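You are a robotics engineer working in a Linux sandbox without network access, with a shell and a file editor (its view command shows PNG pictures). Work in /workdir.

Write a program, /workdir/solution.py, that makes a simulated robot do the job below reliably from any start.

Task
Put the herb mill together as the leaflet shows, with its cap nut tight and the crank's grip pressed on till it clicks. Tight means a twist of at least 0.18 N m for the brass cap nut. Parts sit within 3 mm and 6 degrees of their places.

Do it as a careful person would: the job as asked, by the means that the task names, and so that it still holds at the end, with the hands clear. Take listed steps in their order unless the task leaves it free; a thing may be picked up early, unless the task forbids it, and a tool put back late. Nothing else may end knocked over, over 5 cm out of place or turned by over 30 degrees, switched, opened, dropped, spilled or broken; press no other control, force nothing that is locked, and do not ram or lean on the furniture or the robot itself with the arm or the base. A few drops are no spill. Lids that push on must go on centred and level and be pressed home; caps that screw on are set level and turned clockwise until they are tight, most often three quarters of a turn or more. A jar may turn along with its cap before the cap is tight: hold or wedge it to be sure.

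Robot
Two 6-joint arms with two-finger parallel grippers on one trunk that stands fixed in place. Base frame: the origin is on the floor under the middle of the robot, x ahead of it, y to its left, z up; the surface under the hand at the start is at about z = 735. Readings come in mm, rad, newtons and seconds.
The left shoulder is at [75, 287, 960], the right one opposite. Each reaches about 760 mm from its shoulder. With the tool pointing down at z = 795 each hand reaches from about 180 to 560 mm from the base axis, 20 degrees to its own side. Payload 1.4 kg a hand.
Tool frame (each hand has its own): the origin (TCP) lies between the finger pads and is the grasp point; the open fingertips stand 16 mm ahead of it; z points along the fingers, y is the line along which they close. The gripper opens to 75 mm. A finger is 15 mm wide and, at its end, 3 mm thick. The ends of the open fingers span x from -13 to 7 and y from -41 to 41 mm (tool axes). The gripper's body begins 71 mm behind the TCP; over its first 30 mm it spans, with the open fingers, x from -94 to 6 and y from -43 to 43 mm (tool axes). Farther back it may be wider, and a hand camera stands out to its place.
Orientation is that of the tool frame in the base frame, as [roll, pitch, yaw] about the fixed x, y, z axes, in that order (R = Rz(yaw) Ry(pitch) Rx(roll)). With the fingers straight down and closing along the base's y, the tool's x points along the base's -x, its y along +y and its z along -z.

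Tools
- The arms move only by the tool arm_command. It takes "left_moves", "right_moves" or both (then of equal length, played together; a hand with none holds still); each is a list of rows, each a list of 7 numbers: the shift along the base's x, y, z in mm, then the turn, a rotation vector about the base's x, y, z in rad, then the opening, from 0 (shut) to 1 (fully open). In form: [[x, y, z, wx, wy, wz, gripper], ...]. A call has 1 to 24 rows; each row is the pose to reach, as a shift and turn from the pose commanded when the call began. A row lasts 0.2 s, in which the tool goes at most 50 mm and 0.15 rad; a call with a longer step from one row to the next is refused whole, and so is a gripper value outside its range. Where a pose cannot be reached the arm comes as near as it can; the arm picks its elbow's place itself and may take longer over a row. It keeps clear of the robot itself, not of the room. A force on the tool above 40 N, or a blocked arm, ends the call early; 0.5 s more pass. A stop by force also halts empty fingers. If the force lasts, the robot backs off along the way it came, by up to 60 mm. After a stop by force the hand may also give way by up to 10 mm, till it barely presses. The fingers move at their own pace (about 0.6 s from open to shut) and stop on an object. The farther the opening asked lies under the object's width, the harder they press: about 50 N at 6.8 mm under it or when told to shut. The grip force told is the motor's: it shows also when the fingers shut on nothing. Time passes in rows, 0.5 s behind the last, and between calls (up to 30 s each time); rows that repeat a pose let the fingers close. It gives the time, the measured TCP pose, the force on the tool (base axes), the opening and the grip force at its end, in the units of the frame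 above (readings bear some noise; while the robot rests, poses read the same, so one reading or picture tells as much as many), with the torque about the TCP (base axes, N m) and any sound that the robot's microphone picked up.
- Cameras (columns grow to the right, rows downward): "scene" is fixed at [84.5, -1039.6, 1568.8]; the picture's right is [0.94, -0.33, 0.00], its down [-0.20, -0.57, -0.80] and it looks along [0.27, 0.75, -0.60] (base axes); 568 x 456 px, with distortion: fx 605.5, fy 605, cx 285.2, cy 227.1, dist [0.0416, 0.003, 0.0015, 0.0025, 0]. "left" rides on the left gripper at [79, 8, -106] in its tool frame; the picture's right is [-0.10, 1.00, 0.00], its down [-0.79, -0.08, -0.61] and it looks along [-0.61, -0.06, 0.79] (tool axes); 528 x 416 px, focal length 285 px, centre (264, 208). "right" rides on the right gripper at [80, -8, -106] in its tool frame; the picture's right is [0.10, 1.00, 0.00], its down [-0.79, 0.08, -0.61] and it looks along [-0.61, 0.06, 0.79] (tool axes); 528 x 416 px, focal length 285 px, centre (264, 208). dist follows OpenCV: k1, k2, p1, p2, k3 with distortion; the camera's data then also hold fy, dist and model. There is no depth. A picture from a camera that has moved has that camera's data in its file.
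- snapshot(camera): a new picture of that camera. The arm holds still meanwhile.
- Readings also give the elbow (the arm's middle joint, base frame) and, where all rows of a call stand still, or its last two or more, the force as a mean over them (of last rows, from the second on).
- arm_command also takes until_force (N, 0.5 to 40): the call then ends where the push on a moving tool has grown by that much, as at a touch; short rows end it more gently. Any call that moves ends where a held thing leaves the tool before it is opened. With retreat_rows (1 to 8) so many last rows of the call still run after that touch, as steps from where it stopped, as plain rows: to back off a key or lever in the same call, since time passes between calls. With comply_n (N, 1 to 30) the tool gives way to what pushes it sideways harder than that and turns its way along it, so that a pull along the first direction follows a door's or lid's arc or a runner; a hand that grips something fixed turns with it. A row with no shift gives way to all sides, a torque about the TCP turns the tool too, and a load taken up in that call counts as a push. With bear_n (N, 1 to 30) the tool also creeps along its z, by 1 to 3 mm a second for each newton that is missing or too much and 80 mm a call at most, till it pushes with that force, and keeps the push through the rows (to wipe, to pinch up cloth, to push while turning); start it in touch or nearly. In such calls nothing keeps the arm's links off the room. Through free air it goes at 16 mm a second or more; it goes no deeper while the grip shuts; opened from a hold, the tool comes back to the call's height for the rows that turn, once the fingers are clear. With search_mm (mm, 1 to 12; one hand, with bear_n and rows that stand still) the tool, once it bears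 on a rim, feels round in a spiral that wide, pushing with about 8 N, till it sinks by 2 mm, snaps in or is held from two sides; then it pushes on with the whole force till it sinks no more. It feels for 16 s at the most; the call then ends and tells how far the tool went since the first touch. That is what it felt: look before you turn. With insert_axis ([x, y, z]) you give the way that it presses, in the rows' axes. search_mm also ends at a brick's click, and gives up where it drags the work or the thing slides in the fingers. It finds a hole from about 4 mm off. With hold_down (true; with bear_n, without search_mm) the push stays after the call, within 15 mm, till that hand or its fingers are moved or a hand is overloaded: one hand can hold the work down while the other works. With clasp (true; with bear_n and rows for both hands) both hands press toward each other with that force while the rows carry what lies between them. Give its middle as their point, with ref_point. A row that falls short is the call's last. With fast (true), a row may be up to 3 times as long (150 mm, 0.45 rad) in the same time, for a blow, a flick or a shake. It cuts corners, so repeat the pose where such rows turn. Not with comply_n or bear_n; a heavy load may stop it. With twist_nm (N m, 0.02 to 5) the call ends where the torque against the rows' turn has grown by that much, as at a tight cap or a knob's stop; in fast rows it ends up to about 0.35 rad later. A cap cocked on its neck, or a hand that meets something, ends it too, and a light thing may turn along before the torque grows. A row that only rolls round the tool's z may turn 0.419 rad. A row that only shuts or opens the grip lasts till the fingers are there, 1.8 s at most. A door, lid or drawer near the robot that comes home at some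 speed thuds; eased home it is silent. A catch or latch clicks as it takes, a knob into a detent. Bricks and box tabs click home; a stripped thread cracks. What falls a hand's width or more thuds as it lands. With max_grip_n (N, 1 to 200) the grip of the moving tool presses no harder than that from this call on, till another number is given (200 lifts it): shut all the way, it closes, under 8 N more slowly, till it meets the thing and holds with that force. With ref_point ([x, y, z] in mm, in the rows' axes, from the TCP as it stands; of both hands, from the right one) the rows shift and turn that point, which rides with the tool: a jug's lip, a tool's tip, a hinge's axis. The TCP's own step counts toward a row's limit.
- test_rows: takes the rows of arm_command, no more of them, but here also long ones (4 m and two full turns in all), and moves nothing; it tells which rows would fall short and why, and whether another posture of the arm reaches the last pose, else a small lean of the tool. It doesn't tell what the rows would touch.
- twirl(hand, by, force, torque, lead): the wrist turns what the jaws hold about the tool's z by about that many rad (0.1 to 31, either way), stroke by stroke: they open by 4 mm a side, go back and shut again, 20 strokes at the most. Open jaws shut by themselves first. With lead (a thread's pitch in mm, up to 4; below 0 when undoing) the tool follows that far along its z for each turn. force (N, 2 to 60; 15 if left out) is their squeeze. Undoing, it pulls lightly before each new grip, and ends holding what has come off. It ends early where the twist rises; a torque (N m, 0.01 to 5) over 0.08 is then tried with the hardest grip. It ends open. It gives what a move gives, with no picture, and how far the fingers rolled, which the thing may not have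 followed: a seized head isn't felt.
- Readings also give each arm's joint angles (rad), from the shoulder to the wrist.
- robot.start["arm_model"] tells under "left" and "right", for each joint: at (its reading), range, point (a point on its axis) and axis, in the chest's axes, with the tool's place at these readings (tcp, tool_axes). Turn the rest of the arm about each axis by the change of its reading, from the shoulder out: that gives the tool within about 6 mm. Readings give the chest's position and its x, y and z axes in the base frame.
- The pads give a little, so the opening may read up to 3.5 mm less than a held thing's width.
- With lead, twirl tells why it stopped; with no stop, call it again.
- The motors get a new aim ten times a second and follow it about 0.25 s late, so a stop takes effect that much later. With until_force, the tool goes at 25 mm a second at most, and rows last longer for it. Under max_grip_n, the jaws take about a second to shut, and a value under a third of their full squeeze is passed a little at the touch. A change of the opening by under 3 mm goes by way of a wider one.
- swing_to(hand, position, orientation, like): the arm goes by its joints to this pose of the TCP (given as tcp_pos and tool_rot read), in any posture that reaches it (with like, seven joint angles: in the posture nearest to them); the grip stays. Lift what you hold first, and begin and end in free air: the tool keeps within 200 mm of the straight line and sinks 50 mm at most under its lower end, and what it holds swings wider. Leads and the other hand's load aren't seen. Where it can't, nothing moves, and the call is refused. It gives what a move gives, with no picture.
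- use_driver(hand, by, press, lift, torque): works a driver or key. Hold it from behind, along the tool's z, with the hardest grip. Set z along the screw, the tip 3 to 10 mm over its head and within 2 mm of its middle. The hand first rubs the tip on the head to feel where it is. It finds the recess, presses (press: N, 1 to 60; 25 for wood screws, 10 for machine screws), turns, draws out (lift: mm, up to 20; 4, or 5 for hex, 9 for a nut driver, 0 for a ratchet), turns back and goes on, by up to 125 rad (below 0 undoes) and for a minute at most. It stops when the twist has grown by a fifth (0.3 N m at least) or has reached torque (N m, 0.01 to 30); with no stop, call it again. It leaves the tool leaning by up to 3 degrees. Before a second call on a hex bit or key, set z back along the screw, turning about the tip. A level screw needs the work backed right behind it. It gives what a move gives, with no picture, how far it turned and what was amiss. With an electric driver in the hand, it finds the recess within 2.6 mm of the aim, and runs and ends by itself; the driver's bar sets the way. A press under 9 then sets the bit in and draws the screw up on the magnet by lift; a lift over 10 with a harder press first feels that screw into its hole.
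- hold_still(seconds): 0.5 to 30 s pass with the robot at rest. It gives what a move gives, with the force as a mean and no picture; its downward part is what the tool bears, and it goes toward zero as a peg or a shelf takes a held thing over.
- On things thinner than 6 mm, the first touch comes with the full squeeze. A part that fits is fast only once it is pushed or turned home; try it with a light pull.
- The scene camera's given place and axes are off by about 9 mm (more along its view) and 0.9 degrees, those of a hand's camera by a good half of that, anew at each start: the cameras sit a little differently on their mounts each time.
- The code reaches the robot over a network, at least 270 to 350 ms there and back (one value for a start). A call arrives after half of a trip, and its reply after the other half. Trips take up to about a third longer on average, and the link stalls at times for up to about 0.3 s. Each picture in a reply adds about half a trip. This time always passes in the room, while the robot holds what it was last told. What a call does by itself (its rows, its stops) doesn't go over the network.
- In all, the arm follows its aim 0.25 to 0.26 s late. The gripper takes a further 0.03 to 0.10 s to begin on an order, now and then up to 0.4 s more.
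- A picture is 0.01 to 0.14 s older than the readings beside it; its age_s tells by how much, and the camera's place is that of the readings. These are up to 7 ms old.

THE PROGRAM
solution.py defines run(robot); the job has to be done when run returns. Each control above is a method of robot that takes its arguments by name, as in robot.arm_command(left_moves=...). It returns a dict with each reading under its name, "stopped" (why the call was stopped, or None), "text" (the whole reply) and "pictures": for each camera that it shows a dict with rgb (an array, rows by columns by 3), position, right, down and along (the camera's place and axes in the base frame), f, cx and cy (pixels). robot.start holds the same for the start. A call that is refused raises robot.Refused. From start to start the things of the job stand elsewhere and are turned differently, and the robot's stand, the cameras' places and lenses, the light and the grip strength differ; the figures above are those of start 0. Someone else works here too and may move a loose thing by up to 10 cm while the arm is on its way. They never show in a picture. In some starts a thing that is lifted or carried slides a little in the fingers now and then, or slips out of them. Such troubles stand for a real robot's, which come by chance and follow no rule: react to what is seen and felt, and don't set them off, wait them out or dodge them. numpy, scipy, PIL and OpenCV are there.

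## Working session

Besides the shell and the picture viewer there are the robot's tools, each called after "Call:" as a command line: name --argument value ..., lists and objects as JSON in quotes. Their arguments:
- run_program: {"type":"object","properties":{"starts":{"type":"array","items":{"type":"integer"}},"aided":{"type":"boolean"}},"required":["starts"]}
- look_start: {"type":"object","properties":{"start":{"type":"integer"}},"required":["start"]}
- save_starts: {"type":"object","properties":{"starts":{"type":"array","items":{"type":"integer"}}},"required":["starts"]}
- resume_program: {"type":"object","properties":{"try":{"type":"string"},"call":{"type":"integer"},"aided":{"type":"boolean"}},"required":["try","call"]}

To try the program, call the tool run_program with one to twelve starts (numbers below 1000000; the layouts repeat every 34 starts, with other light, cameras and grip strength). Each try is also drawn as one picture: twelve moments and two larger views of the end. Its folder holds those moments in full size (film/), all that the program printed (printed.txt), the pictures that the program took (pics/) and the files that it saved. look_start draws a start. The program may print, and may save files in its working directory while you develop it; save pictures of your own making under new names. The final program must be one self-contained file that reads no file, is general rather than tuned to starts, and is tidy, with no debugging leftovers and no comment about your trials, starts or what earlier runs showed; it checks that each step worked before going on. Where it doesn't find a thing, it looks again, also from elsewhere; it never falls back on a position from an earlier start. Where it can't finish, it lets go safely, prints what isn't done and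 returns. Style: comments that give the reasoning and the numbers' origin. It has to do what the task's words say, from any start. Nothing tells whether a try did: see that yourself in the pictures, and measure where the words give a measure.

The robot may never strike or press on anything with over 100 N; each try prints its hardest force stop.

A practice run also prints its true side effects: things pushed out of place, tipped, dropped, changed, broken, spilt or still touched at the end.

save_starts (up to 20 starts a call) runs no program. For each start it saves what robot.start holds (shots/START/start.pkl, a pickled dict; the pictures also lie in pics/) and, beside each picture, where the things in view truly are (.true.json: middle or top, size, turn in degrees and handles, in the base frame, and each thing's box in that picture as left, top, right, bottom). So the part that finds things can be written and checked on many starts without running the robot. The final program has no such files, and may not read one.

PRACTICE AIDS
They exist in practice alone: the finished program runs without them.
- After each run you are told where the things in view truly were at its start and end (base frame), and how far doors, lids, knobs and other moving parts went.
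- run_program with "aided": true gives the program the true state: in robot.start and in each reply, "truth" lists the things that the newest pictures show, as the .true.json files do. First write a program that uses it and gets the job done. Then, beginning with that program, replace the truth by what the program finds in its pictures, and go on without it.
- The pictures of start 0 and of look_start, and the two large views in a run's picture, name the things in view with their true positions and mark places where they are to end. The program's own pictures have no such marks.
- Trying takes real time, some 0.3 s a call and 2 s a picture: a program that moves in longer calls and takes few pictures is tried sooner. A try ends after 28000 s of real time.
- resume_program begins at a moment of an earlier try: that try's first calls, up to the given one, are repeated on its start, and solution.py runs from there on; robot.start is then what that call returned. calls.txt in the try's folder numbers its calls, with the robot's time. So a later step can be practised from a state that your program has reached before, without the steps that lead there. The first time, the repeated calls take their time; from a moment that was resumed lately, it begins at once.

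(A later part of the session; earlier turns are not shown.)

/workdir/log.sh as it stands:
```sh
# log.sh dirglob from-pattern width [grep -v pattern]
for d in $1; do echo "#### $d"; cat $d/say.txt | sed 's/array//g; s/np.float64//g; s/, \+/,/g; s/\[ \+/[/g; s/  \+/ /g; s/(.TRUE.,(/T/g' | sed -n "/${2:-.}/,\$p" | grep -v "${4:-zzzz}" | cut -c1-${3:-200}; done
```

```bash
cd /workdir && sh log.sh 'runs/039_start21' '== crank' 190 | head -150
```

```text
#### runs/039_start21
[402] == crank right lean 0 final False 10.57 [356.5 -29.4 744. ]
[411] before closing [-0.2 -0.2 0.2 0. 0.2 0.2]
[412] closed 7.00 8 59.90
[414] in hand 0.79044235 [1. -0.4 1.2 0.7 0.2 -0.5]
[416] over [1.3 2.5 -22.5 0.6 -0.4 0. ] [0.1 -0.3 1.1]
[419] set down [1.1 0.9 1. 0.1 -0. 0. ] [-1.5 -2.3 5.9]
[422] == crank left lean 10 final True 3.56 [416.6 155.1 908.2]
[433] before closing [0.6 -0.3 0.3 -0. 0.6 0.1]
[434] closed 23.00 24 59.80
[436] in hand 0.7775846 [-0.1 -0.1 -0.1 0. 0. -0.5]
[444] aim [0.3 1.5 14.7 0.2 0.7 -0. ] [-0.2 -1.3] {'body': 91,'pper': 58,' lid': 86,'acer': 75,'rank': 88} T[32.3,0.1,14.5]),0.0,1)
[450] aim [-0.6 0.1 13.9 -0.2 1.4 0. ] [-0.2 0.3] {'body': 89,'pper': 59,' lid': 87,'rank': 87,'acer': 74} T[31. ,-0.6,13.5]),0.0,1)
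[454] pressed [0.2 0.4 1.4 0.8 0.3 0. ] [4.6 -2. 3.7] T[31.3,0.4,1.5]),1.0,1)
[460] seated? crank [-1.1 1.1 0.1 -0.1 2.7 0. ] 0.7379382 T[34.5,0.5,-4.5]),0.0,14)
[460] == brass cap nut right lean 0 final False 8.72 [326.9 -26. 744. ]
[473] before closing [-1.2 0.6 0.6 1.6 1.3 0.2]
[474] closed 25.80 26.40 59.80
[476] in hand 0.93457943 [-0.2 0.1 -0.1 -0. 0. 0. ]
[478] over [-0.2 1.4 -23.7 0.1 -0.1 -0.1] [-3.2 -3.3 0.3]
[481] set down [1. 0.8 -0.9 0.3 -0.3 -0.1] [0.3 0.1 5.6]
[484] == brass cap nut left lean 0 final True 1.72 [415.8 153.5 913.4]
[498] before closing [-0.2 -0.2 -0.5 0.9 0.1 0.1]
[499] closed 25.60 26.40 60.20
[501] in hand 0.89215684 [0.1 -0.4 -0. 0.2 0.4 0. ]
[509] aim [-0.9 0. 20.8 -0.7 1.2 -0. ] [-0.2 -0.9] {'body': 86,'pper': 70,' lid': 84,'acer': 100,'rank': 77,' nut': 88} T[0. ,0. ,21.4]),-99.0,2)
[515] aim [-0.1 -0.4 20.2 -1. 1. 0. ] [-0. 0.1] {'body': 86,'pper': 63,' lid': 86,'acer': 100,'rank': 77,' nut': 87} T[-1.2,-0.7,20.4]),-99.0,2)
[519] pressed [0.5 0.8 7.5 0.6 1.8 -0. ] [4.7 1.7 3.6] T[1.2,0.7,8.4]),-98.0,1)
[527] stroke 0 89 0.10 25.60 17.90 T[-1.4,2.5,8.4]),170.0,2) T[33.7,4.9,-4.5]),4.0,14)
[531] back [0.2 0.8 8.1 1.2 2.8 0. ] [0. 0. 0. 0. 0. 0.] [-0.9 1.3 -0.5]
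[535] stroke 1 89 0.08 26.00 18.20 T[-0.4,2.2,7.4]),80.0,1) T[34.6,4.6,-4.5]),3.0,14)
[539] back [2.3 0.4 6.6 -1.7 -3.9 -0. ] [0. -0. 0. 0. -0. 0.] [0.4 -1.5 -0.3]
[543] stroke 2 89 0.11 26.20 17.60 T[-6.3,7. ,7.4]),-10.0,5) T[29.1,7.3,-2.5]),2.0,11)
[547] stack not seen left 0.54115784 2162.38
[547] back [2.1 1.5 7.3 -2.3 -4.1 0. ] [0. 0. 0. -0. -0. -0.] [-2.8 0.8 0. ]
[551] stroke 3 89 0.12 26.20 17.30 T[-5.9,4.8,7.4]),-99.0,5) T[29.8,6. ,-2.5]),2.0,11)
[555] back [2.5 1.6 6.8 -3.5 -3.7 -0. ] [-0. -0. 0. -0. 0. -0.] [1.8 -0.5 -0.1]
[559] stroke 4 89 0.05 25.90 18.00 T[0.6,1.9,7.4]),173.0,1) T[35.6,4.4,-5.5]),4.0,15)
[563] stack not seen left 0.51434475 2254.42
[563] back [0.2 1. 7.3 0.4 3.1 0. ] [-0. -0. 0. -0. -0. 0.] [0.3 0.5 0.2]
[567] stroke 5 89 0.05 25.80 18.30 T[0.6,1.9,6.4]),86.0,1) T[35.6,4.4,-5.5]),5.0,15)
[571] stack not seen left 0.48420084 2214.68
[571] back [-0. 1.2 7.3 2.1 2.8 0. ] [0. 0. 0. -0. 0. 0.] [-1. 1.5 -0.9]
[575] stroke 6 89 0.08 26.00 18.60 T[1.2,0.7,6.4]),-4.0,0) T[35.9,5.3,-5.5]),6.0,15)
[579] back [0.1 1. 6.6 1.9 2.9 -0. ] [0. -0. 0. 0. 0. 0.] [0.3 -0.8 0.7]
[583] stroke 7 89 0.10 25.50 18.60 T[1.5,1.6,6.4]),-93.0,1) T[35.9,5.3,-5.5]),5.0,14)
[587] back [0. 1.1 6.7 1.5 2.8 0. ] [0. -0. 0. 0. -0. 0.] [-0. 0.2 -0.7]
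[591] stroke 8 89 0.11 25.80 18.70 T[0.6,1.9,6.4]),179.0,1) T[35.9,5.3,-4.5]),5.0,14)
[595] back [-0.3 0.6 6.7 1.2 2.9 0. ] [0. -0. 0. 0. 0. 0.] [1.1 -0. 0.5]
[599] stroke 9 89 0.07 25.40 18.70 T[0.6,1.9,6.4]),91.0,1) T[34.9,5.6,-4.5]),5.0,13)
[603] stack not seen left 0.5027892 2352.52
[603] back [-0.8 0.2 6.9 1.2 3.2 0. ] [-0. -0. 0. -0. 0. 0.] [0.1 -0.5 -0.9]
[607] stroke 10 89 0.06 25.70 18.50 T[0.8,2.9,5.4]),2.0,1) T[34.9,5.6,-4.5]),5.0,13)
[611] stack not seen left 0.5194985 2291.77
[611] back [-0.9 0.1 6.8 1.8 3.2 0. ] [-0. -0. 0. -0. 0. 0.] [0.3 1.1 0.3]
[615] stroke 11 89 0.11 25.70 18.70 T[0.6,1.9,5.4]),-87.0,1) T[34.9,5.6,-4.5]),5.0,12)
[619] back [2.5 -0.6 5.1 -0.8 -3.6 -0. ] [-0. 0. 0. 0. -0. 0.] [0.3 -1.6 0. ]
[623] stroke 12 89 0.10 25.50 18.60 T[0.8,2.9,5.4]),-176.0,1) T[34.9,5.6,-3.5]),5.0,12)
[627] back [2.4 -0.2 4.4 -0.2 -4.4 -0. ] [0. -0. 0. -0. -0. 0.] [0.2 -0.2 1. ]
[631] stroke 13 89 0.10 25.40 18.60 T[0.8,2.9,5.4]),96.0,1) T[34.9,5.6,-3.5]),4.0,11)
[635] stack not seen left 0.54708546 2225.39
[635] back [1.9 0.3 4.1 2.1 -3.9 0. ] [0. 0. 0. -0. 0. -0.] [-0.8 1. -0.3]
[639] stroke 14 89 0.09 25.60 18.60 T[0.8,2.9,4.4]),7.0,1) T[34.9,5.6,-3.5]),4.0,10)
[643] back [2.9 -0.5 5.4 -0.8 -4.3 0. ] [-0. 0. 0. -0. -0. 0.] [0.4 0.2 -2.3]
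[647] stroke 15 89 0.12 25.10 18.60 T[0.6,1.9,4.4]),-81.0,1) T[34.6,4.6,-2.5]),4.0,9)
[651] back [3.5 -0.1 4.1 -0.8 -4. -0. ] [-0. -0. 0. 0. -0. 0.] [0.2 0.3 1.1]
[655] stroke 16 88 0.08 25.60 18.80 T[0.8,2.9,4.4]),-169.0,1) T[34.6,4.6,-2.5]),4.0,8)
[659] back [0.2 0.4 6.2 -0.3 3.7 -0. ] [0. 0. 0. -0. -0. 0.] [-0.2 2.4 -1.5]
[663] stroke 17 89 0.08 25.40 18.50 T[1.2,0.7,3.4]),102.0,0) T[35.3,3.4,-2.5]),5.0,7)
[667] back [2.4 1.7 4.8 3.2 3.8 0. ] [-0. -0. 0. -0. -0. 0.] [0.3 -1.6 1.7]
[671] stroke 18 88 0.15 25.70 18.60 T[1.2,0.7,3.4]),14.0,0) T[34.3,3.7,-1.5]),5.0,6)
[675] back [-1.8 1.7 3.6 1.2 2.1 -0. ] [0. 0. 0.1 0. -0. -0. ] [0.5 3.8 0.1]
[679] stroke 19 89 0.09 25.90 18.70 T[1. ,-0.3,3.4]),-74.0,1) T[35.3,3.4,-1.5]),5.0,6)
[683] back [0. 0.4 5.2 1.6 3. -0. ] [0. 0. 0. -0. -0. -0.] [-2.4 -1.8 -2. ]
[687] stroke 20 89 0.10 25.70 18.70 T[2.9,-0.8,3.4]),-163.0,1) T[36.3,3.1,-1.5]),5.0,5)
[691] back [-1. 0.8 4.6 1.1 2.8 0. ] [0. -0. 0. -0. -0. -0.] [-0. 1. 0.4]
[695] stroke 21 89 0.13 25.80 18.90 T[2.9,-0.8,2.4]),108.0,2) T[36. ,2.2,-0.5]),5.0,4)
[699] back [-0.9 0.5 4.3 0. 2.5 0. ] [0. -0. 0. -0. 0. -0.] [-0.3 -0.4 -0.5]
[703] stroke 22 88 0.11 25.80 19.10 T[2.9,-0.8,2.4]),19.0,2) T[36. ,2.2,-0.5]),5.0,3)
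[707] back [-0.9 0.4 4. -0.4 2.5 -0. ] [-0. 0. 0. 0. 0. -0.] [0.3 0.2 0.6]
[711] stroke 23 88 0.09 26.00 19.00 T[2.9,-0.8,2.4]),-69.0,2) T[36. ,2.2,0.5]),5.0,2)
[715] back [-0.4 0.4 3.6 0.3 2.5 -0. ] [0. 0. 0. 0. 0. -0.] [-0.3 -0.2 -0.2]
[719] stroke 24 88 0.19 25.90 19.00 T[2.9,-0.8,2.4]),-158.0,2) T[36. ,2.2,0.5]),4.0,2)
[723] back [-0.7 0.2 3.6 -0.6 2.8 -0. ] [-0. 0. 0. 0. -0. -0.] [-0.7 -0. 0.4]
[726] !! arm_command stopped in row 6 (left hand): the torque grew by the amount asked; the commanded pose is now the measured one ['stopped in row 6 (left hand): the torque grew by the amou
[727] stroke 25 24 -0.09 25.80 18.70 T[2.5,1.4,2.4]),178.0,1) T[35. ,2.4,0.5]),2.0,1)
[732] back [-0.7 0.2 3.8 0.5 2.8 0. ] [0. -0. 0. -0. -0. 0.] [-0.1 0. 0.3]
[735] !! arm_command stopped in row 3 (left hand): the torque grew by the amount asked; the commanded pose is now the measured one ['stopped in row 3 (left hand): the torque grew by the amou
[736] stroke 26 11 -0.04 25.80 18.60 T[2.5,1.4,2.4]),167.0,1) T[35. ,2.4,0.5]),2.0,1)
[743] slow 6 0.60 73 25.60 [0.6 -0.4 -0.5] T[1.5,1.6,2.4]),166.0,1) T[35. ,2.4,1.5]),2.0,1)
[745] slow 12 0.63 74 25.60 [0.6 -0.4 -0.5] T[1.5,1.6,2.4]),165.0,1) T[34.1,2.7,1.5]),1.0,1)
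[746] slow 18 0.48 57 25.50 [0.6 -0.4 -0.5] T[0.8,2.9,2.4]),165.0,1) T[34.1,2.7,1.5]),1.0,1)
[748] slow 24 0.45 53 25.10 [0.6 -0.4 -0.5] T[0.8,2.9,2.4]),164.0,1) T[34.1,2.7,1.5]),0.0,1)
[749] slow 30 0.68 81 25.20 [0.6 -0.4 -0.5] T[0.8,2.9,2.4]),162.0,1) T[34.1,2.7,0.5]),0.0,2)
[751] slow 36 0.38 50 25.30 [0.6 -0.4 -0.5] T[1.8,2.6,2.4]),156.0,2) T[35. ,2.4,0.5]),0.0,2)
[752] slow 42 0.27 38 25.30 [0.6 -0.4 -0.5] T[1.8,2.6,2.4]),150.0,2) T[35. ,2.4,0.5]),0.0,2)
[754] slow 48 0.47 59 25.30 [0.6 -0.4 -0.5] T[2.7,2.3,2.4]),145.0,2) T[35. ,2.4,0.5]),0.0,2)
[760] slow 6 0.27 38 25.80 [-0.3 0.1 -0.4] T[2.7,2.3,2.4]),144.0,1) T[35.3,3.4,0.5]),1.0,2)
[762] slow 12 0.26 39 25.80 [-0.3 0.1 -0.4] T[2.7,2.3,2.4]),138.0,1) T[35.3,3.4,0.5]),1.0,1)
[763] slow 18 0.40 49 25.50 [-0.3 0.1 -0.4] T[1.8,2.6,2.4]),136.0,1) T[35.3,3.4,0.5]),1.0,1)
[765] slow 24 0.53 61 25.30 [-0.3 0.1 -0.4] T[2.1,3.6,2.4]),136.0,2) T[34.3,3.7,1.5]),1.0,1)
[766] slow 30 0.85 96 25.40 [-0.3 0.1 -0.4] T[1.1,3.8,2.4]),134.0,2) T[34.3,3.7,1.5]),0.0,2)
[768] slow 36 1.01 112 25.80 [-0.3 0.1 -0.4] T[1.4,4.8,2.4]),133.0,2) T[34.3,3.7,1.5]),-1.0,2)
[769] slow 42 0.82 98 26.00 [-0.3 0.1 -0.4] T[2.3,4.5,2.4]),133.0,3) T[35.3,3.4,1.5]),-1.0,2)
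[771] slow 48 0.65 81 26.00 [-0.3 0.1 -0.4] T[3. ,3.3,2.4]),133.0,3) T[35. ,2.4,0.5]),-1.0,3)
[772] slow 54 0.57 67 25.10 [-0.3 0.1 -0.4] T[4. ,3. ,2.4]),133.0,3) T[36. ,2.2,0.5]),-1.0,3)
[774] slow 60 0.74 92 25.00 [-0.3 0.1 -0.4] T[4. ,3. ,2.4]),133.0,3) T[36. ,2.2,0.5]),-1.0,3)
[775] slow 66 0.92 108 25.10 [-0.3 0.1 -0.4] T[4. ,3. ,2.4]),133.0,3) T[37.2,2.8,0.5]),-1.0,3)
[777] slow 72 0.83 99 25.40 [-0.3 0.1 -0.4] T[5.2,3.7,2.4]),131.0,3) T[37.2,2.8,0.5]),-1.0,3)
[782] seated? brass cap nut [0.6 0.6 3.5 -2. 4.6 -0. ] 0.7659575 T[3.2,0.1,2.4]),133.0,2)
[782] == crank grip right lean 30 final True 3.00 [343.1 148.6 912.6]
[799] before closing [0.9 -0.4 -0.2 0.2 0.6 0.8]
[800] closed 26.50 27 60.00
[802] in hand 0.89144874 [0. 0.2 0. -0. 0. -0. ]
[810] aim [-2. 7.4 32.4 0.9 2.4 -0. ] [6.2 -4.6] {'body': 91,'pper': 89,' lid': 86,'acer': 95,'rank': 90,' nut': 86,'grip': 91} T[66.3,-4.5,34.6]),82.0,3)
[821] aim [-2.2 1. 50.2 -0.5 3.4 0. ] [1.5 0.1] {'body': 93,'pper': 91,' lid': 88,'acer': 100,'rank': 87,' nut': 91,'grip': 92} T[71.7,-3.9,52.6]),82.0,4)
[826] aim [-1.2 0.1 56.6 -0.9 3.6 0. ] [0.1 0.2] {'body': 95,'pper': 81,' lid': 90,'acer': 96,'rank': 88,' nut': 91,'grip': 89} T[72.9,-3.2,58.6]),81.0,3)
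[831] pressed [-3.2 5. 16.3 0. 0.9 0. ] [2.7 4.5 2.5] T[69.9,-6.5,16.6]),85.0,2)
[835] aim [-1.8 1.8 26.1 1.3 1. 0. ] [2.1 -0.2] {'body': 92,'pper': 90,' lid': 84,'acer': 96,'rank': 85,' nut': 88,'grip': 92} T[73.3,-5.4,26.6]),84.0,2)
[840] aim [-0.9 0.4 29.9 0.8 0.8 -0. ] [0. 0.3] {'body': 93,'pper': 91,' lid': 88,'acer': 96,'rank': 85,' nut': 88,'grip': 91} T[74.9,-3.8,30.6]),84.0,2)
[844] pressed [-4.4 2.5 17.9 -1.8 3.3 -0. ] [1.8 5.3 3.6] T[74. ,-6.7,16.6]),85.0,2)
[848] aim [-2.5 -0.3 22.2 1.3 2.7 -0. ] [1.2 0.7] {'body': 90,'pper': 89,' lid': 85,'acer': 100,'rank': 82,' nut': 89,'grip': 92} T[77.2,-6.5,21.6]),87.0,4)
[854] aim [-1.3 -0. 26.4 0.9 3. -0. ] [0.3 0.1] {'body': 93,'pper': 90,' lid': 84,'acer': 90,'rank': 85,' nut': 85,'grip': 95} T[77.5,-5.6,25.6]),86.0,4)
[858] pressed [-2.3 0.8 17.6 -0.2 1.4 -0. ] [-1.2 -0.8 4.1] T[77.6,-8.7,15.6]),88.0,4)
[862] aim [1.2 -1.5 20.4 1.4 0.8 -0. ] [-0.9 1.4] {'body': 90,'pper': 94,' lid': 90,'acer': 90,'rank': 80,' nut': 93,'grip': 92} T[78.4,-5.8,19.6]),86.0,5)
[870] aim [2. 0.2 23.1 2. 0.2 -0. ] [-0.4 -0.2] {'body': 90,'pper': 90,' lid': 87,'acer': 93,'rank': 80,' nut': 85,'grip': 91} T[77.5,-5.6,22.6]),86.0,5)
[872] !! arm_command None ['heard: snap']
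[875] pressed [-0.3 3.3 -0.4 0.5 2.4 0. ] [1.4 5.2 1.7] T[73.5,-8.6,-1.4]),86.0,4)
[879] aim [0.1 3.9 -0.7 1.1 -0.2 -0. ] [1.6 -3. ] {'body': 89,'pper': 92,' lid': 86,'acer': 90,'rank': 90,' nut': 93,'grip': 93} T[72.7,-11.5,-0.4]),86.0,5)
[891] aim [0.4 3.8 -0.5 0.2 -0.3 -0. ] [1.2 -3. ] {'body': 88,'pper': 86,' lid': 80,'acer': 84,'rank': 87,' nut': 88,'grip': 89} T[71. ,-10. ,0.6]),86.0,4)
[903] aim [0.6 4.4 0.1 -0.5 -3.2 -0. ] [1.7 -3.2] {'body': 91,'pper': 84,' lid': 82,'acer': 85,'rank': 85,' nut': 63,'grip': 95} T[66.8,-6.7,7.6]),88.0,1)
[915] aim [-4.3 7. 27.6 -5. 4.3 -0. ] [4.7 -0.6] {'body': 90,'pper': 80,' lid': 73,'acer': 68,'rank': 39,' nut': 66,'grip': 88} T[68.9,-6.2,28.6]),90.0,6)
[929] pressed [-9.4 3.2 26.4 -1.4 3.2 -0. ] [6.4 10.7 1.1] T[78.8,-15.3,24.6]),88.0,4)
[933] aim [-10.9 -8.8 40.1 -0.6 1.9 0. ] [0.2 13.6] {'body': 91,'pper': 84,' lid': 58,'acer': 93,'rank': 41,' nut': 49,'grip': 91} T[90.1,-12.3,34.6]),86.0,4)
[939] aim [-2.3 0.3 41. 0.6 -1.3 -0. ] [0.4 1. ] {'body': 91,'pper': 64,' lid': 46,'rank': 37,' nut': 56,'grip': 89,'acer': 35} T[82.1,-3.8,35.6]),84.0,4)
[950] aim [-2.7 0.4 42.1 -0.3 -1.2 0. ] [0.9 1.1] {'body': 91,'pper': 62,' lid': 50,'acer': 66,'rank': 40,' nut': 57,'grip': 89} T[80.9,-4.5,36.6]),83.0,2)
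[961] aim [-2.2 2.6 43.7 -1.8 -2.1 -0. ] [1.8 -0.8] {'body': 93,'pper': 64,' lid': 54,'acer': 65,'rank': 38,' nut': 57,'grip': 90} T[79.9,-4.2,37.6]),82.0,1)
[975] pressed [-5.7 -1. 18.2 1.8 -1.9 -0. ] [1. 4.5 1.6] T[77.2,0.8,18.6]),87.0,3)
[979] aim [1. 1.1 20.7 -0.5 -0.8 -0. ] [-0. -0.] {'body': 89,'pper': 93,' lid': 82,'acer': 87,'rank': 41,' nut': 58,'grip': 91} T[75.6,9.5,20.6]),92.0,2)
[983] pressed [3.9 0.8 19.7 0. -0.3 -0. ] [1.7 3.6 1.1] T[76.8,10.2,19.6]),93.0,3)
[987] aim [4.9 0.8 21.6 -0.6 -0.4 -0. ] [-4.6 -5.2] {'body': 88,'pper': 94,' lid': 78,'acer': 93,'rank': 35,' nut': 59,'grip': 91} T[77.5,9. ,20.6]),91.0,3)
[998] aim [7.9 3.9 23.6 -1.8 1.9 0. ] [-4.4 -9.4] {'body': 88,'pper': 94,' lid': 82,'acer': 86,'rank': 39,' nut': 59,'grip': 89} T[75.7,6.4,22.6]),92.0,2)
[1008] stack not seen right 0.54943526 1718.07
[1009] aim [6.3 4.6 30.1 -3.3 6.8 -0. ] [-3. -8.4] {'body': 90,'pper': 95,' lid': 69,'acer': 82,'rank': 33,' nut': 53,'grip': 93} T[73.5,-1.3,28.6]),96.0,6)
[1019] stack not seen right 0.49274972 1482.32
[1020] aim [10.1 3.3 42.9 -4.2 13.9 -0. ] [-7. -10.4] {'body': 90,'pper': 82,' lid': 68,'acer': 63,'rank': 35,' nut': 66,'grip': 88} T[73.5,-8.6,40.6]),101.0,11)
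[1038] stack not seen right 0.3671403 1821.61
[1039] pressed [-32.3 -6.2 34. -2.5 2.5 -0. ] [-0.8 -1.2 0.3] T[83.5,-49.9,34.6]),81.0,3)
[1040] TROUBLE the crank grip does not go down to its seat
[1044] over [-34.2 -32.9 -82.7 -7.6 9.3 -1.4] [-4.3 -1.1 11.8]
```

```bash
cd /workdir && cat src/d_parts.py src/e_view.py
```

```text
# ---------------------------------------------------------------------------
# The things of the job. Sizes were measured in the hand cameras. Each frame has z = 0 at
# the thing's underside, as it sits in the mill.
# ---------------------------------------------------------------------------

TABLE, BOARD_TOP = 735.0, 744.0
# The board (its long side along y), its peg and its two rails: x and y from and to, and height.
BOARD_BLOCKS = [(-150, 150, -400, 400, 9), (-35, -19, 305, 321, 21), (-90, -54, -249, -237, 21), (-90, -54, -307, -295, 21)]
STAND = np.array([(-200, -452, 0), (162, 452, 862)])       # the robot's own platform, corner to corner
PIN = 70.0      # from the crank's hole to its pin
PADS = np.array([0.0, 0.0, 9.0])        # the middle of the finger pads, in the tool frame


def mill_shape():
    """The opening for the catch box faces -y; the collar's notches lie on the x axis."""
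    shape = Shape(2.0).box(-69.4, 69.4, -69.4, 69.4, 3, 8.6).box(-68, 68, -68, 68, 0, 10.2, False)
    shape.box(-49.6, 49.6, 40, 50, 10, 50, False).lines((-49.6, 50, 10.2), (49.6, 50, 10.2))
    shape.box(-54, 54, -50, 54, 50, 57.6)
    shape.lathe([(28.3, 57.6), (34.85, 57.6), (34.85, 73.6), (28.3, 73.6)], [1], [1])
    shape.lathe([(0, 57.6), (4.1, 57.6), (4.1, 80.6), (2.9, 83.6), (0, 83.6)], [3], [1, 2])
    for s in (-1, 1):
        shape.box(s * 28.8, s * 49.6, -49.5, 50, 10, 50, False)
        shape.lines((s * 28.8, -49.5, 50), (s * 28.8, -49.5, 10.2), (s * 49.6, -49.5, 10.2), (s * 49.6, 50, 10.2),
                    (s * 49.6, 50, 50)).lines((s * 49.6, -49.5, 10.2), (s * 49.6, -49.5, 50))
        shape.circle(28.3, 73.6, arc=(s * 90 - 77.5, s * 90 + 77.5)).circle(34.85, 73.6, arc=(s * 90 - 80, s * 90 + 80))
        for y in (-6.1, 6.1):
            shape.lines((s * 27.6, y, 73.6), (s * 34.3, y, 73.6))
    return shape


def ring_shape():
    shape = Shape(1).lathe([(22.35, 0), (27.8, 0), (27.8, 28.1), (26.3, 30.4), (22.35, 30.4)], [1, 3, 4], [1, 2])
    return shape.box(26.8, 34.3, -3.45, 3.45, 7.2, 13.1).box(-34.3, -26.8, -3.45, 3.45, 7.2, 13.1)


def cone_shape():
    profile = [(0, 0), (17.6, 0), (8, 22.2), (6, 22.2), (6, 90), (2.7, 90), (2.7, 97), (2.7, 109.5), (1.8, 111), (0, 111)]
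    return Shape(1).lathe(profile, [1, 2, 4, 8], [1, 3, 6]).box(-4, 4, -4, 4, 90, 97, False)


def crank_shape():
    """The square hole is at the origin, the pin on the x axis."""
    half = [(-12, -9.5), (-9.5, -11.9), (12, -11.9), (PIN, -8.4), (PIN + 5, -7), (PIN + 8.4, -2.6)]
    shape = Shape(1).prism(half + [(x, -y) for x, y in half[::-1]], 0, 7).loop(rectangle(-4.3, 4.3, -4.3, 4.3), 7)
    return shape.lathe([(0, 7), (4, 7), (4, 23.4), (2.3, 25.4), (0, 25.4)], [1, 3], [1, 2], at(PIN))


def box_shape():
    """The front plate's back is at y = 0, the knob toward -y."""
    shape = Shape().box(-33.7, 33.7, -6.1, 0, 0.6, 38.8).box(-27.4, 27.4, 0, 82.2, 0, 3, False)
    for wall in ((-27.4, -23.9, 0, 82.2), (23.9, 27.4, 0, 82.2), (-27.4, 27.4, 78.7, 82.2), (-27.4, 27.4, 0, 3.5)):
        shape.box(*wall, 0, 36.1, False)
    for z in (0, 36.1):
        shape.lines((-27.4, 0, z), (-27.4, 82.2, z), (27.4, 82.2, z), (27.4, 0, z))
    for x in (-27.4, 27.4):
        shape.lines((x, 82.2, 0), (x, 82.2, 36.1))
    shape.loop(rectangle(-23.9, 23.9, 3.5, 78.7), 36.1).loop(rectangle(-23.9, 23.9, 3.5, 78.7), 3)
    return shape.lathe([(0, 0), (4.7, 0), (4.7, 8), (8, 11), (8, 19), (0, 19)], [4], [1, 2, 3], at(0, -6.1, 20) @ turned(0, 90))


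def board_shape():
    shape = Shape(6.0)
    for block in BOARD_BLOCKS:
        shape.box(*block[:4], 0, block[4], block is BOARD_BLOCKS[0])
    return shape


def grips(tips, width, leans, yaws=(0,), x=0.0, y=0.0, seats=True):
    """Ways to hold a part: the tool's pose in the part's frame, the width between the fingers
    and the lean. The pads, 9 mm ahead of the TCP, meet over (x, y); the fingertips end at `tips`.
    seats: the part can be put into the mill in this hold."""
    found = []
    for yaw, lean in itertools.product(yaws, leans):
        sin, cos = np.sin(np.radians(lean)), np.cos(np.radians(lean))
        height = tips + 7.3 * cos + max(5.1 * sin, -8.5 * sin)
        found.append(SimpleNamespace(tool=tool_at((x, y, height), yaw, lean) @ pose(-PADS), width=width, lean=lean, seats=seats))
    return found


class Part:
    def __init__(self, name, shape, spin=360, ways=(), seat=0.0, weight=0.0):
        """spin: the turn about z after which it is the same to the hand; seat: its height in
        the mill; weight: in N, where the arm feels it."""
        self.name, self.shape, self.grips, self.seat, self.weight = name, shape, ways, seat, weight
        self.spins = turned(2, np.arange(0, 360, spin))
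        self.middle = (shape.cloud.min(0) + shape.cloud.max(0)) / 2
        self.radius = norm(shape.cloud - self.middle).max()

    @cached_property
    def balance(self):
        """The centre of its weight."""
        grid = np.stack(np.meshgrid(*np.linspace(self.shape.cloud.min(0), self.shape.cloud.max(0), 30).T), -1).reshape(-1, 3)
        return grid[self.shape.distance(grid) < 0].mean(0)

    @cached_property
    def skin(self):
        """Points about 3 mm apart all over its convex hull."""
        points = [row for a, b, c in self.shape.cloud[ConvexHull(self.shape.cloud).simplices]
                  for left, right in span([a, a], [b, c], 4) for row in span(left, right, 3)]
        return thinned(np.array(points), 2)


ROUND, LEANS = 15, range(-30, 51, 10)
BOARD = Part("work board", board_shape())
MILL = Part("mill body", mill_shape(), 360, grips(67, 8.2, LEANS, range(0, 360, 15)), weight=10)
SCREEN = Part("brass screen", Shape(1).lathe(
    [(4.55, 0), (27.2, 0), (27.2, 2.7), (24.1, 2.7), (24.1, 1), (8.8, 1), (8.8, 14), (4.55, 14)], [1, 2, 3, 6, 7], [5]),
    ROUND, grips(4.5, 17.6, LEANS), 57.8)
RING = Part("ring burr", ring_shape(), 180, grips(16.5, 55.6, LEANS, range(0, 180, 15)), 60.8)
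CONE = Part("cone burr", cone_shape(), ROUND, grips(34, 12, range(-120, 121, 10)), 71.6)
HOPPER = Part("red hopper", Shape().lathe(
    [(28.6, 0), (31.6, 0), (31.6, 14.2), (46.8, 37.7), (46.8, 51.2), (44.35, 51.2), (44.35, 40), (22.15, 14.2),
     (28.6, 14.2)], [1, 4, 5, 7], [1, 2, 3]), ROUND, grips(41, 2.5, LEANS, (-90, 90), x=45.6), 78.2)
LID = Part("hopper lid", Shape().lathe(
    [(6.3, 0), (41.7, 0), (41.7, 5), (47.4, 6), (47.4, 8.4), (12.65, 12.6), (12.65, 25), (6.3, 25)], [4, 5, 6, 7], [5]),
    ROUND, grips(15, 25.3, LEANS), 122.5)
SPACER = Part("white spacer", Shape(1).lathe([(6.55, 0), (11, 0), (11, 14), (6.55, 14)], [1, 2, 3], [1]),
              ROUND, grips(3.5, 22, LEANS), 147.6)
CRANK = Part("crank", crank_shape(), 360,
             grips(1, 24, LEANS, (0, 180), x=2) + grips(10, 8, LEANS, range(0, 360, 30), x=PIN, seats=False), 161.6)
NUT = Part("brass cap nut", Shape(1).lathe(
    [(0, 0), (8.9, 0), (8.9, 3.6), (13.2, 3.6), (13.2, 13.5), (12.6, 14), (9, 16.9), (4.5, 18.8), (0, 19.6)], [1, 3, 5], [3, 5, 6]),
    ROUND, grips(3.5, 26.4, LEANS), 168.6)
GRIP = Part("crank grip", Shape(1).lathe(
    [(0, 0), (8.1, 0), (13.3, 13), (13.8, 24.5), (11.7, 31.3), (5.7, 35.2), (0, 35.2)], [1, 4], [1, 2, 3, 4]),
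    ROUND, grips(13, 27, LEANS), 168.6)
BOX = Part("catch box", box_shape(), 360, grips(18, 54.8, LEANS, (-90, 90), y=28) + grips(27, 9.6, LEANS, (0, 180), y=-1.3), 10.2)
PARTS = [SCREEN, RING, CONE, HOPPER, LID, SPACER, CRANK, NUT, GRIP, BOX]


# ---------------------------------------------------------------------------
# Seeing: a shape's edges are laid over a picture and its pose is moved till they fit.
# ---------------------------------------------------------------------------

def spread(sideways, height, tilt, spin):
    """How well a pose is known, as the inverse variances of a nudge: mm, mm, degrees, degrees."""
    return np.diag(np.r_[sideways, sideways, height, np.radians([tilt, tilt, spin])] ** -2.0)


class View:
    """A hand camera's picture, with the arm's readings at that time."""

    def __init__(self, arm, picture):
        self.arm, self.motor = arm, arm.motor
        self.rgb = np.asarray(picture["rgb"])
        self.focal, self.centre = picture["f"], np.array([picture["cx"], picture["cy"]])
        # The square root evens out the contrast between light and shade.
        self.image = cv2.GaussianBlur(np.sqrt(self.rgb.astype(np.float32)) * 16, (0, 0), 0.6)
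        self.pieces = hand_pieces(arm.opening)
        self.blockers = []      # (shape, pose) of other things that may hide an edge
        self.update()

    def update(self):
        """Places the camera as the arm's calibration now has it."""
        self.tool = forward(self.arm.base, true_joints(self.motor, self.arm.errors))
        self.camera = self.tool @ self.arm.mount

    @property
    def eye(self):
        return self.camera[:3, 3]

    def project(self, points):
        local = apply(inv(self.camera), points)
        return self.centre + self.focal * local[..., :2] / np.maximum(local[..., 2:], 1)

    def ray(self, pixel):
        return unit(np.r_[(pixel - self.centre) / self.focal, 1]) @ self.camera[:3, :3].T

    @cached_property
    def hulls(self):
        stand = apply(inv(self.tool), list(itertools.product(*STAND.T)))
        return [ConvexHull(piece).equations for piece in self.pieces + [stand]]

    def add_hand(self, arm):
        """The other hand hides things too."""
        self.hulls = self.hulls + [ConvexHull(apply(inv(self.tool) @ arm.tool, piece)).equations for piece in hand_pieces(arm.opening)]

    def shows(self, points):
        """Which points lie in the picture and aren't behind the hand or another thing."""
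        pixels = self.project(points)
        shown = ((pixels > 4) & (pixels < np.array(self.rgb.shape[1::-1]) - 4)).all(-1)
        ends, eye = apply(inv(self.tool), points), self.arm.mount[:3, 3]
        for planes in self.hulls:
            start, rate = planes[:, :3] @ eye + planes[:, 3] - 0.8, (ends - eye) @ planes[:, :3].T
            crossing = -start / np.where(np.abs(rate) < 1e-9, 1e-9, rate)
            enter, leave = np.where(rate < 0, crossing, 0).max(1), np.where(rate >= 0, crossing, 1).min(1)
            shown &= enter >= np.minimum(leave, 1)
        for shape, T in self.blockers:
            shown[shown] = ~shape.hides(apply(inv(T), points[shown]), apply(inv(T), self.eye))
        return shown

    def outline(self, shape, T):
        """A shape's visible edge points (in its own frame) and their planes' normals."""
        points, normals = shape.contour(apply(inv(T), self.eye))
        shown = self.shows(apply(T, points))
        return points[shown], normals[shown]

    def across(self, T, normals):
        return unit((normals @ T[:3, :3].T @ self.camera[:3, :3])[:, :2])

    def edges(self, pixels, across, reach):
        """Per point, how far along `across` the likeliest edge lies, and how clear it is (0 to 1)."""
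        steps = np.arange(-reach - 1, reach + 1.01, 0.5)
        lines = pixels[:, None] + steps[:, None] * across[:, None] - 0.5
        strip = 0
        for aside in (-1, 0, 1):
            spots = (lines + aside * (across[:, ::-1] * [1, -1])[:, None]).astype(np.float32)
            strip = strip + cv2.remap(self.image, spots, None, cv2.INTER_CUBIC, borderMode=cv2.BORDER_REPLICATE) / 3
        slope = norm(strip[:, 2:] - strip[:, :-2])
        before, here, after = slope[:, :-2], slope[:, 1:-1], slope[:, 2:]
        peak = (here >= before) & (here > after)
        offset = np.where(peak, steps[2:-2] + 0.25 * (before - after) / np.minimum(before - 2 * here + after, -1e-6), 0)
        clear = peak * here / (here + 8)
        best = np.arange(len(pixels)), (clear * np.exp(-0.5 * (offset / (0.6 * reach)) ** 2)).argmax(1)
        return offset[best], clear[best]

    @cached_property
    def edge_maps(self):
        """For 12 directions, how clearly an edge runs across that direction at each pixel."""
        gx, gy = cv2.Scharr(self.image, -1, 1, 0) / 32, cv2.Scharr(self.image, -1, 0, 1) / 32
        xx, xy, yy = (gx * gx).sum(2), (gx * gy).sum(2), (gy * gy).sum(2)
        slopes = [np.sqrt(np.maximum(xx * c * c + 2 * xy * c * s + yy * s * s, 0))
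                  for c, s in [(float(np.cos(a)), float(np.sin(a))) for a in np.arange(12) * np.pi / 12]]
        maps = []
        for k in range(12):
            excess = np.maximum(slopes[k] - slopes[k - 6], 0)
            maps.append(np.pad(cv2.GaussianBlur(excess / (excess + 5) * 255, (0, 0), 1.0).astype(np.uint8), 64))
        return np.array(maps)

    def slide(self, shape, T, reach):
        """Slides a shape's outline by up to `reach` pixels to where most edges lie under it.
        Gives the match (0 to 1) and the pose shifted across the line of sight."""
        points, normals = self.outline(shape, T)
        if len(points) < 12:
            return 0.0, T
        pick = np.linspace(0, len(points) - 1, min(len(points), 160)).astype(int)
        pixels = self.project(apply(T, points[pick]))
        ways = np.round(heading(self.across(T, normals[pick])) / 15).astype(int) % 12
        total = np.zeros((2 * reach + 1,) * 2, np.float32)
        for (col, row), way in zip(pixels.astype(int) + 64 - reach, ways):
            total += self.edge_maps[way, row:row + 2 * reach + 1, col:col + 2 * reach + 1]
        row, col = np.unravel_index(total.argmax(), total.shape)
        middle = apply(T, points.mean(0))
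        ray = self.ray(self.project(middle) + [col - reach, row - reach])
        return total.max() / 255 / len(pick), shifted(T, self.eye + ray * norm(middle - self.eye) - middle)

    def fit(self, shape, T, known, reaches=(4, 3, 2, 1.5, 1.5), expected=None):
        """Moves a pose till the shape's edges lie on those of the picture; `known` holds it near
        the expected pose. Gives the pose, the share of the outline that fits, and what this
        picture alone says about a nudge from it (normal equations `weight`, `pull`)."""
        expected = T if expected is None else expected
        fit = SimpleNamespace(pose=T, share=0.0, length=0.0, weight=np.zeros((6, 6)), pull=np.zeros(6), view=self)
        stretch = 0.0
        for count, reach in enumerate(reaches):
            if count % 2 == 0:
                points, normals = self.outline(shape, fit.pose)
            if len(points) < 10:
                break
            placed, across = apply(fit.pose, points), self.across(fit.pose, normals)
            spokes = placed - placed.mean(0)
            placed = placed + stretch * spokes
            offset, clear = self.edges(self.project(placed), across, reach)
            local = apply(inv(self.camera), placed)
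            scale = self.focal / local[:, 2:]
            slope = np.c_[across, -(across * local[:, :2]).sum(1) / local[:, 2]] * scale @ self.camera[:3, :3].T
            rows = np.c_[slope, np.cross(placed - fit.pose[:3, 3], slope), (slope * spokes).sum(1)]
            # Neighbouring points err alike: 8 pixels of outline count as one reading, good to 0.3 pixels.
            span = shape.spacing * scale[:, 0]
            weights = clear / (1 + (offset / (0.3 * reach)) ** 2) * span / 8 / 0.3 ** 2
            weight, pull = (rows.T * weights) @ rows, (rows.T * weights) @ offset
            # Blur and glare make an outline up to 0.3 pixels too wide or narrow, so its size is
            # left a little free; otherwise it would be taken for a change in distance.
            stiffness = (0.002 + 0.25 / np.mean(norm(spokes) * scale[:, 0])) ** -2
            own, shared, rest = weight[6, 6] + stiffness, weight[6, :6], pull[6] - stiffness * stretch
            fit.weight, pull = weight[:6, :6] - np.outer(shared, shared) / own, pull[:6] - shared * rest / own
            step = np.linalg.solve(fit.weight + known, pull + known @ gap(expected, fit.pose))
            growth = (rest - shared @ step) / own
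            fit.pose, fit.pull, stretch = nudged(fit.pose, step), pull - fit.weight @ step, stretch + growth
            fit.length = span.sum()
            fit.share = np.mean(np.minimum(clear / 0.4, 1) * (np.abs(offset - rows @ np.r_[step, growth]) < 0.7))
        return fit

    def seek(self, shape, T, known, reach, depths=(0,), expected=None):
        """Slides a shape to its likeliest place, at several distances, and fits it there. After a
        short reach, a fit that stays near T is preferred."""
        points = apply(T, self.outline(shape, T)[0])
        large = len(points) and np.ptp(self.project(points), axis=0).max() > 200
        sight = unit(points.mean(0) - self.eye) if len(points) else UP
        slides = sorted((self.slide(shape, shifted(T, sight * far), reach) for far in depths), key=lambda found: -found[0])
        starts = [(start, 0) for _, start in slides[:2] if reach] + [(T, 0.06)] * (reach <= 10)
        reaches = (9, 7, 5, 4) * bool(large and reach > 10) + (4, 3, 3, 2, 2, 1.5, 1.5)
        fits = [(self.fit(shape, start, known, reaches, T if expected is None else expected), bonus) for start, bonus in starts]
        return max(fits, key=lambda found: found[0].share + found[1])[0]
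```

```bash
cd /workdir && sh log.sh 'runs/039_start7' 'seated? white' 190 | head -32; sh log.sh 'runs/039_start1' 'seated? white' 190 | head -32;  sh log.sh 'runs/039_start2' '== white' 190 | head -62
```

```text
#### runs/039_start7
[357] seated? white spacer [-0.4 -0. -0.5 -0.6 0.2 0. ] 0.8140688 T[0.4,0.9,0.2]),-148.0,0)
[364] square 0 6.80
[366] == crank right lean 0 final False 11.40 [324.1 -114.2 744. ]
[378] before closing [0.4 0.1 -1.1 0.9 3.3 -0.3]
[379] closed 6.70 8 58.20
[381] in hand 0.9227799 [-0.1 0.2 0. 0.1 -0. 0.2]
[382] over [0.9 -0.4 -24.1 0.1 -0.3 -0. ] [0.8 -0.3 0.4]
[385] set down [0.8 1.1 1.4 0.1 -0.2 0.1] [-0.5 -2. 6.4]
[388] == crank right lean 20 final True 4.39 [340.8 58.9 908.8]
[404] before closing [1.2 -0.1 0.2 0. -0.4 0.1]
[405] closed 22.90 24 58.20
[407] SLID [0.2 -0. -0.1 0.1 -0.1 0.6] 0.7123729 0.8476287
[407] in hand 0.8476287 [0.1 -0.1 0.1 -0.1 -0. -0.9]
[416] aim [-1.5 -0.4 12.4 0.5 0.5 0. ] [0.9 -0.4] {'body': 90,'pper': 68,' lid': 91,'rank': 90,'acer': 91} T[32.7,0.8,12.5]),1.0,0)
[420] aim [-0.8 0.1 11.7 0.5 0.5 0. ] [0.1 -0.5] {'body': 90,'pper': 88,' lid': 92,'rank': 88,'acer': 86} T[34. ,1.4,11.5]),1.0,0)
[425] pressed [-1.1 -0.5 2.6 -1.3 1.1 0. ] [-0.5 0.3 4.4] T[32.7,0.8,1.5]),1.0,2)
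[430] stack not seen right 0.5031245 1868.37
[431] seated? crank [-4.8 -0.5 -0.5 0.4 1.7 0. ] 0.8319958 T[36.4,-0.7,-5.5]),0.0,15)
[431] TROUBLE the crank does not sit in its place
[437] LOST {'name': 'crank','centre': [304.0,46.0,913.0],'size': [90.0,24.0,26.0],'yaw': -158.0,'tilt': 15,'foot_top_z': [889.0,938.0]}
[460] square 0 12.00
[480] square 40 15.20
[498] square 0 11.90
[515] square 0 12.00
[534] square 40 14.80
[551] square 0 11.80
[552] TROUBLE the shaft's square can't be turned into line
[556] LOST {'name': 'crank','centre': [303.0,46.0,913.0],'size': [90.0,24.0,26.0],'yaw': -158.0,'tilt': 15,'foot_top_z': [888.0,938.0]}
[571] square 0 11.90
[589] square 40 15.00
[606] square 0 12.00
#### runs/039_start1
[351] seated? white spacer [-0.4 0.1 0.7 -1.5 2.3 -0. ] 0.93433267 T[-0.9,0.4,0.2]),100.0,0)
[366] square 0 7.20
[368] == crank right lean 0 final False 11.36 [364.5 -208.6 744. ]
[378] before closing [-0.3 0.1 -0.9 0.2 0.6 -0.1]
[379] closed 7.20 8 58.90
[381] in hand 0.867788 [-0. 0.7 1.2 -0.7 0.1 -0.1]
[383] over [3.4 -1.2 -23.3 -0.1 -0.6 -0.1] [-1.7 -2.5 -0.9]
[386] set down [1.3 -0.8 2.9 -0.4 -0. 0.1] [-1.8 -1.4 6.9]
[389] == crank right lean 10 final True 4.35 [341.7 34. 906.8]
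[391] == crank right lean 0 final False 11.36 [364.5 -208.6 744. ]
[402] before closing [1.1 1.3 -1.4 -2.2 2. 0. ]
[403] closed 6.70 8 59.40
[405] in hand 0.8754847 [-0.1 1.5 0. 1.5 -1.1 1.4]
[406] over [1.5 -0.1 -23.2 -0.5 -0.2 0. ] [-2.5 -2.5 0. ]
[409] set down [1. 0.5 1.7 0.1 -0. -0.1] [-0.8 -0.2 7.3]
[412] == crank right lean 10 final True 4.33 [341.7 34. 906.8]
[422] before closing [-0.4 -0.1 -1.4 0.1 -0.8 0. ]
[423] closed 0.10 24 45.50
[423] TROUBLE the fingers missed the crank
[427] LOST {'name': 'crank','centre': [336.0,-195.0,757.0],'size': [90.0,24.0,26.0],'yaw': 152.0,'tilt': 0,'foot_top_z': [744.0,770.0]}
[437] square 0 7.10
[439] == crank right lean 20 final True 5.40 [342.1 34.3 907.3]
[464] before closing [-1.8 -0.5 -0.1 0.9 1. 0.1]
[465] closed 22.80 24 59.30
[467] in hand 0.7497196 [0.3 0. 0.2 -0. -0.3 0.1]
[471] stack not seen right 0.53374326 1142.96
[476] aim [-1.1 0.3 15. -0.1 0.8 -0. ] [0. -0.9] {'body': 93,'pper': 81,' lid': 90,'rank': 92,'acer': 80} T[32.3,0.5,15.5]),-1.0,3)
[480] aim [0.3 -1.1 14. -0.5 0.9 -0. ] [-0.4 0.9] {'body': 94,'pper': 91,' lid': 89,'acer': 92,'rank': 87} T[33.2,0.1,14.5]),-1.0,3)
[489] aim [-0.8 0.1 13.4 -0.5 1.3 -0. ] [0. -0.6] {'body': 94,'pper': 92,' lid': 89,'rank': 90,'acer': 91} T[32.3,0.5,13.5]),-1.0,3)
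[493] pressed [-1.9 -0.3 1.1 -1. 0.4 -0. ] [1.2 3.5 2.3] T[30.8,2.1,1.5]),2.0,3)
[498] stack not seen right 0.4199307 1463.48
#### runs/039_start2
[314] == white spacer left lean 20 final True 2.00 [420. 161.3 896.4]
[340] before closing [2. -1.3 -2.7 0. 1.5 0.1]
[341] closed 20.20 22 59.00
[343] in hand 0.8167939 [-0.8 0.3 -0.3 -0.4 -0.1 0.5]
[344] over [0.4 -2.3 -26.2 -0.5 0. -0.2] [0.3 -0.4 2.5]
[347] set down [-1.1 0.1 1.7 0.3 0. -0.1] [-1.6 2.9 5.3]
[350] == white spacer left lean 10 final True 1.00 [420. 161.3 896.4]
[358] before closing [-0.5 0.5 1. -0.2 0.4 -0.2]
[359] closed 20.90 22 59.00
[361] in hand 0.90082645 [-0.2 0.2 0.1 -0.2 -0.2 0.1]
[369] aim [2. 0.6 18.9 0.5 -0.6 0. ] [1.3 -0.6] {'body': 93,'burr': 65,' lid': 80,'acer': 71,'pper': 86} T[-2.2,-0.2,21.2]),102.0,1)
[376] aim [1.9 0.6 17.7 0.2 0.4 0. ] [1.3 -0.5] {'body': 95,'burr': 62,' lid': 83,'acer': 72,'pper': 94} T[-1.3,-0.6,20.2]),102.0,1)
[381] aim [0.6 0.3 17.9 -0.2 0.4 -0. ] [0.1 -0.1] {'body': 96,'burr': 69,'pper': 92,' lid': 82,'acer': 74} T[-0.7,-1.9,20.2]),102.0,1)
[385] SLID [2.2 -3.4 -3.9 0.4 0.6 0.5] 0.71423435 0.9063775
[386] pressed [4.4 -0. -3.8 0. -0.1 -0. ] [-2.2 0.9 6.3] T[-0.4,-0.9,1.2]),104.0,2)
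[390] aim [3.6 0.4 6.6 1.3 -0. -0. ] [2.6 -1.4] {'body': 91,'burr': 59,'pper': 94,' lid': 85,'acer': 75} T[-1.1,-2.8,11.2]),104.0,3)
[401] aim [3. 0.4 7.1 0.7 1.3 -0. ] [1.9 -1.1] {'body': 86,'pper': 93,' lid': 80,'acer': 75} T[0.4,-4.5,11.2]),104.0,3)
[406] aim [2.5 0.7 6.9 0.9 3.5 0. ] [1.6 -0.6] {'body': 92,'pper': 98,' lid': 82,'acer': 73} T[0.9,-5.8,11.2]),104.0,2)
[410] aim [3.2 0.3 4.2 0.7 5.3 -0. ] [2.6 -1.3] {'body': 92,'pper': 93,' lid': 81,'acer': 74} T[1.1,-8. ,11.2]),104.0,2)
[417] pressed [3.4 -0.1 -3.5 0.9 2. -0. ] [4.4 -1.5 1.8] T[1.8,-11.5,3.2]),107.0,7)
[420] stack not seen left 0.54625225 1806.12
[421] stack not seen right 0.5376854 1830.68
[421] aim [0.3 0.2 10.8 0.1 0.3 -0. ] [-0.4 -0.1] {'body': 87,'pper': 63,' lid': 81,'acer': 79} T[4.4,-15.8,16.2]),109.0,9)
[425] pressed [2.4 0.6 -0.5 1.3 -0. -0. ] [4.2 -1.4 3.2] T[2.9,-14.1,3.2]),111.0,10)
[430] seated? white spacer [-10.7 -0.6 -2. -0.3 -5. -0. ] 0.7941176 T[-0.9,0.4,0.2]),109.0,0)
[430] TROUBLE the white spacer does not sit in its place
[436] LOST {'name': 'white spacer','centre': [421.0,156.0,899.0],'size': [22.0,22.0,14.0],'yaw': -49.0,'tilt': 0,'foot_top_z': [892.0,906.0]}
[436] == white spacer left lean 10 final True 6.93 [418.2 157.7 891.2]
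[449] before closing [1.4 -0.4 -2.2 0.5 7.6 -0. ]
[450] closed 20.20 22 59.60
[452] in hand 0.72284234 [-0.4 0.7 -0.1 -0.7 -0.2 0.6]
[453] over [1.8 -0.2 -24.4 -0.1 0. -0.2] [0.3 -1. 2. ]
[456] set down [-1. -1.1 1.6 -0.1 -0.2 0.2] [1.2 0.9 5.6]
[459] == white spacer left lean 0 final True 0.62 [418.2 157.7 891.2]
[474] before closing [-1. 0.9 0.8 -0.2 -0.4 0.3]
[475] closed 20.70 22 59.00
[477] in hand 0.76134956 [-0.1 0.1 0.2 -0.1 -0.1 0. ]
[483] aim [0.8 0.5 21. 1.4 1.5 0. ] [-0.6 -0.8] {'body': 90,'burr': 69,'pper': 63,' lid': 84,'acer': 73} T[-0.9,0.4,22.2]),39.0,1)
[486] aim [-0.3 1.1 20.8 1.7 1.8 0. ] [0.2 0.3] {'body': 88,'burr': 80,'pper': 72,' lid': 85,'acer': 74} T[-0.9,0.4,22.2]),39.0,1)
[490] pressed [-0.1 0.2 -1. 0. 2.2 -0. ] [0.1 -1.4 5.6] T[-1.3,-0.6,1.2]),38.0,2)
[494] seated? white spacer [-2.2 -0.6 0.4 -2.3 8.8 -0. ] 0.818279 T[0. ,0. ,0.2]),38.0,0)
[494] TROUBLE the white spacer does not sit in its place
[498] LOST {'name': 'white spacer','centre': [420.0,156.0,899.0],'size': [22.0,22.0,14.0],'yaw': -120.0,'tilt': 0,'foot_top_z': [892.0,906.0]}
[498] == white spacer left lean 10 final True 7.08 [417.5 155.9 892.1]
[513] before closing [1.2 -1. 0.3 -0.3 1. -0.3]
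[514] closed 20.80 22 59.10
[516] in hand 0.9254088 [0.2 0.2 0.2 -0. 0.2 -0. ]
[524] aim [-1.4 0.6 18.4 -1. 0.3 -0. ] [0.8 -0.3] {'body': 90,'burr': 75,'pper': 63,' lid': 85,'acer': 80} T[-1.1,-2.8,22.2]),-36.0,1)
[529] aim [-1.2 0.9 18.2 -1.6 -0.1 0. ] [0.6 -0.6] {'body': 91,'burr': 70,'pper': 64,' lid': 83,'acer': 83} T[-1.1,-2.8,21.2]),-36.0,1)
[538] aim [-1.4 1.7 17.3 -2. -0.3 0. ] [1.1 -1.4] {'body': 84,'burr': 60,'pper': 66,' lid': 82,'acer': 85} T[-0.6,-4.1,21.2]),-36.0,1)
[542] aim [-0.2 1.7 17.9 -2.7 -0.3 0. ] [-0.2 -1.5] {'body': 83,'burr': 57,'pper': 61,' lid': 80,'acer': 80} T[-0.9,-5. ,22.2]),-36.0,1)
[550] pressed [-1.6 2.3 -2.2 -0.8 0.8 0. ] [1. -1.3 2.9] T[-2.1,-2.4,1.2]),-37.0,3)
[555] seated? white spacer [-0.5 0.7 -0.8 -2.5 0.3 0. ] 0.8627451 T[-0.7,-1.9,0.2]),-36.0,0)
[573] square 0 7.20
[575] == crank left lean 20 final True 4.04 [417.7 159.7 904.6]
[587] before closing [-0.6 0.7 -1.1 0.3 -0.2 -0.2]
[588] closed 23.10 24 58.70
[590] in hand 0.84958297 [0. 0. 0. -0.1 0.2 0.4]
[599] aim [-0.4 0.2 14. 0.4 1.1 -0. ] [-0.4 0.2] {'body': 90,'pper': 63,' lid': 93,'rank': 81,'acer': 78} T[33.4,-2.7,13.5]),-3.0,1)
[603] pressed [-2.4 1.3 1.9 1.1 0.5 -0. ] [2.2 -1.1 5.3] T[32.7,0.8,1.5]),0.0,1)
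[608] stack not seen left 0.51313484 2078.49
```

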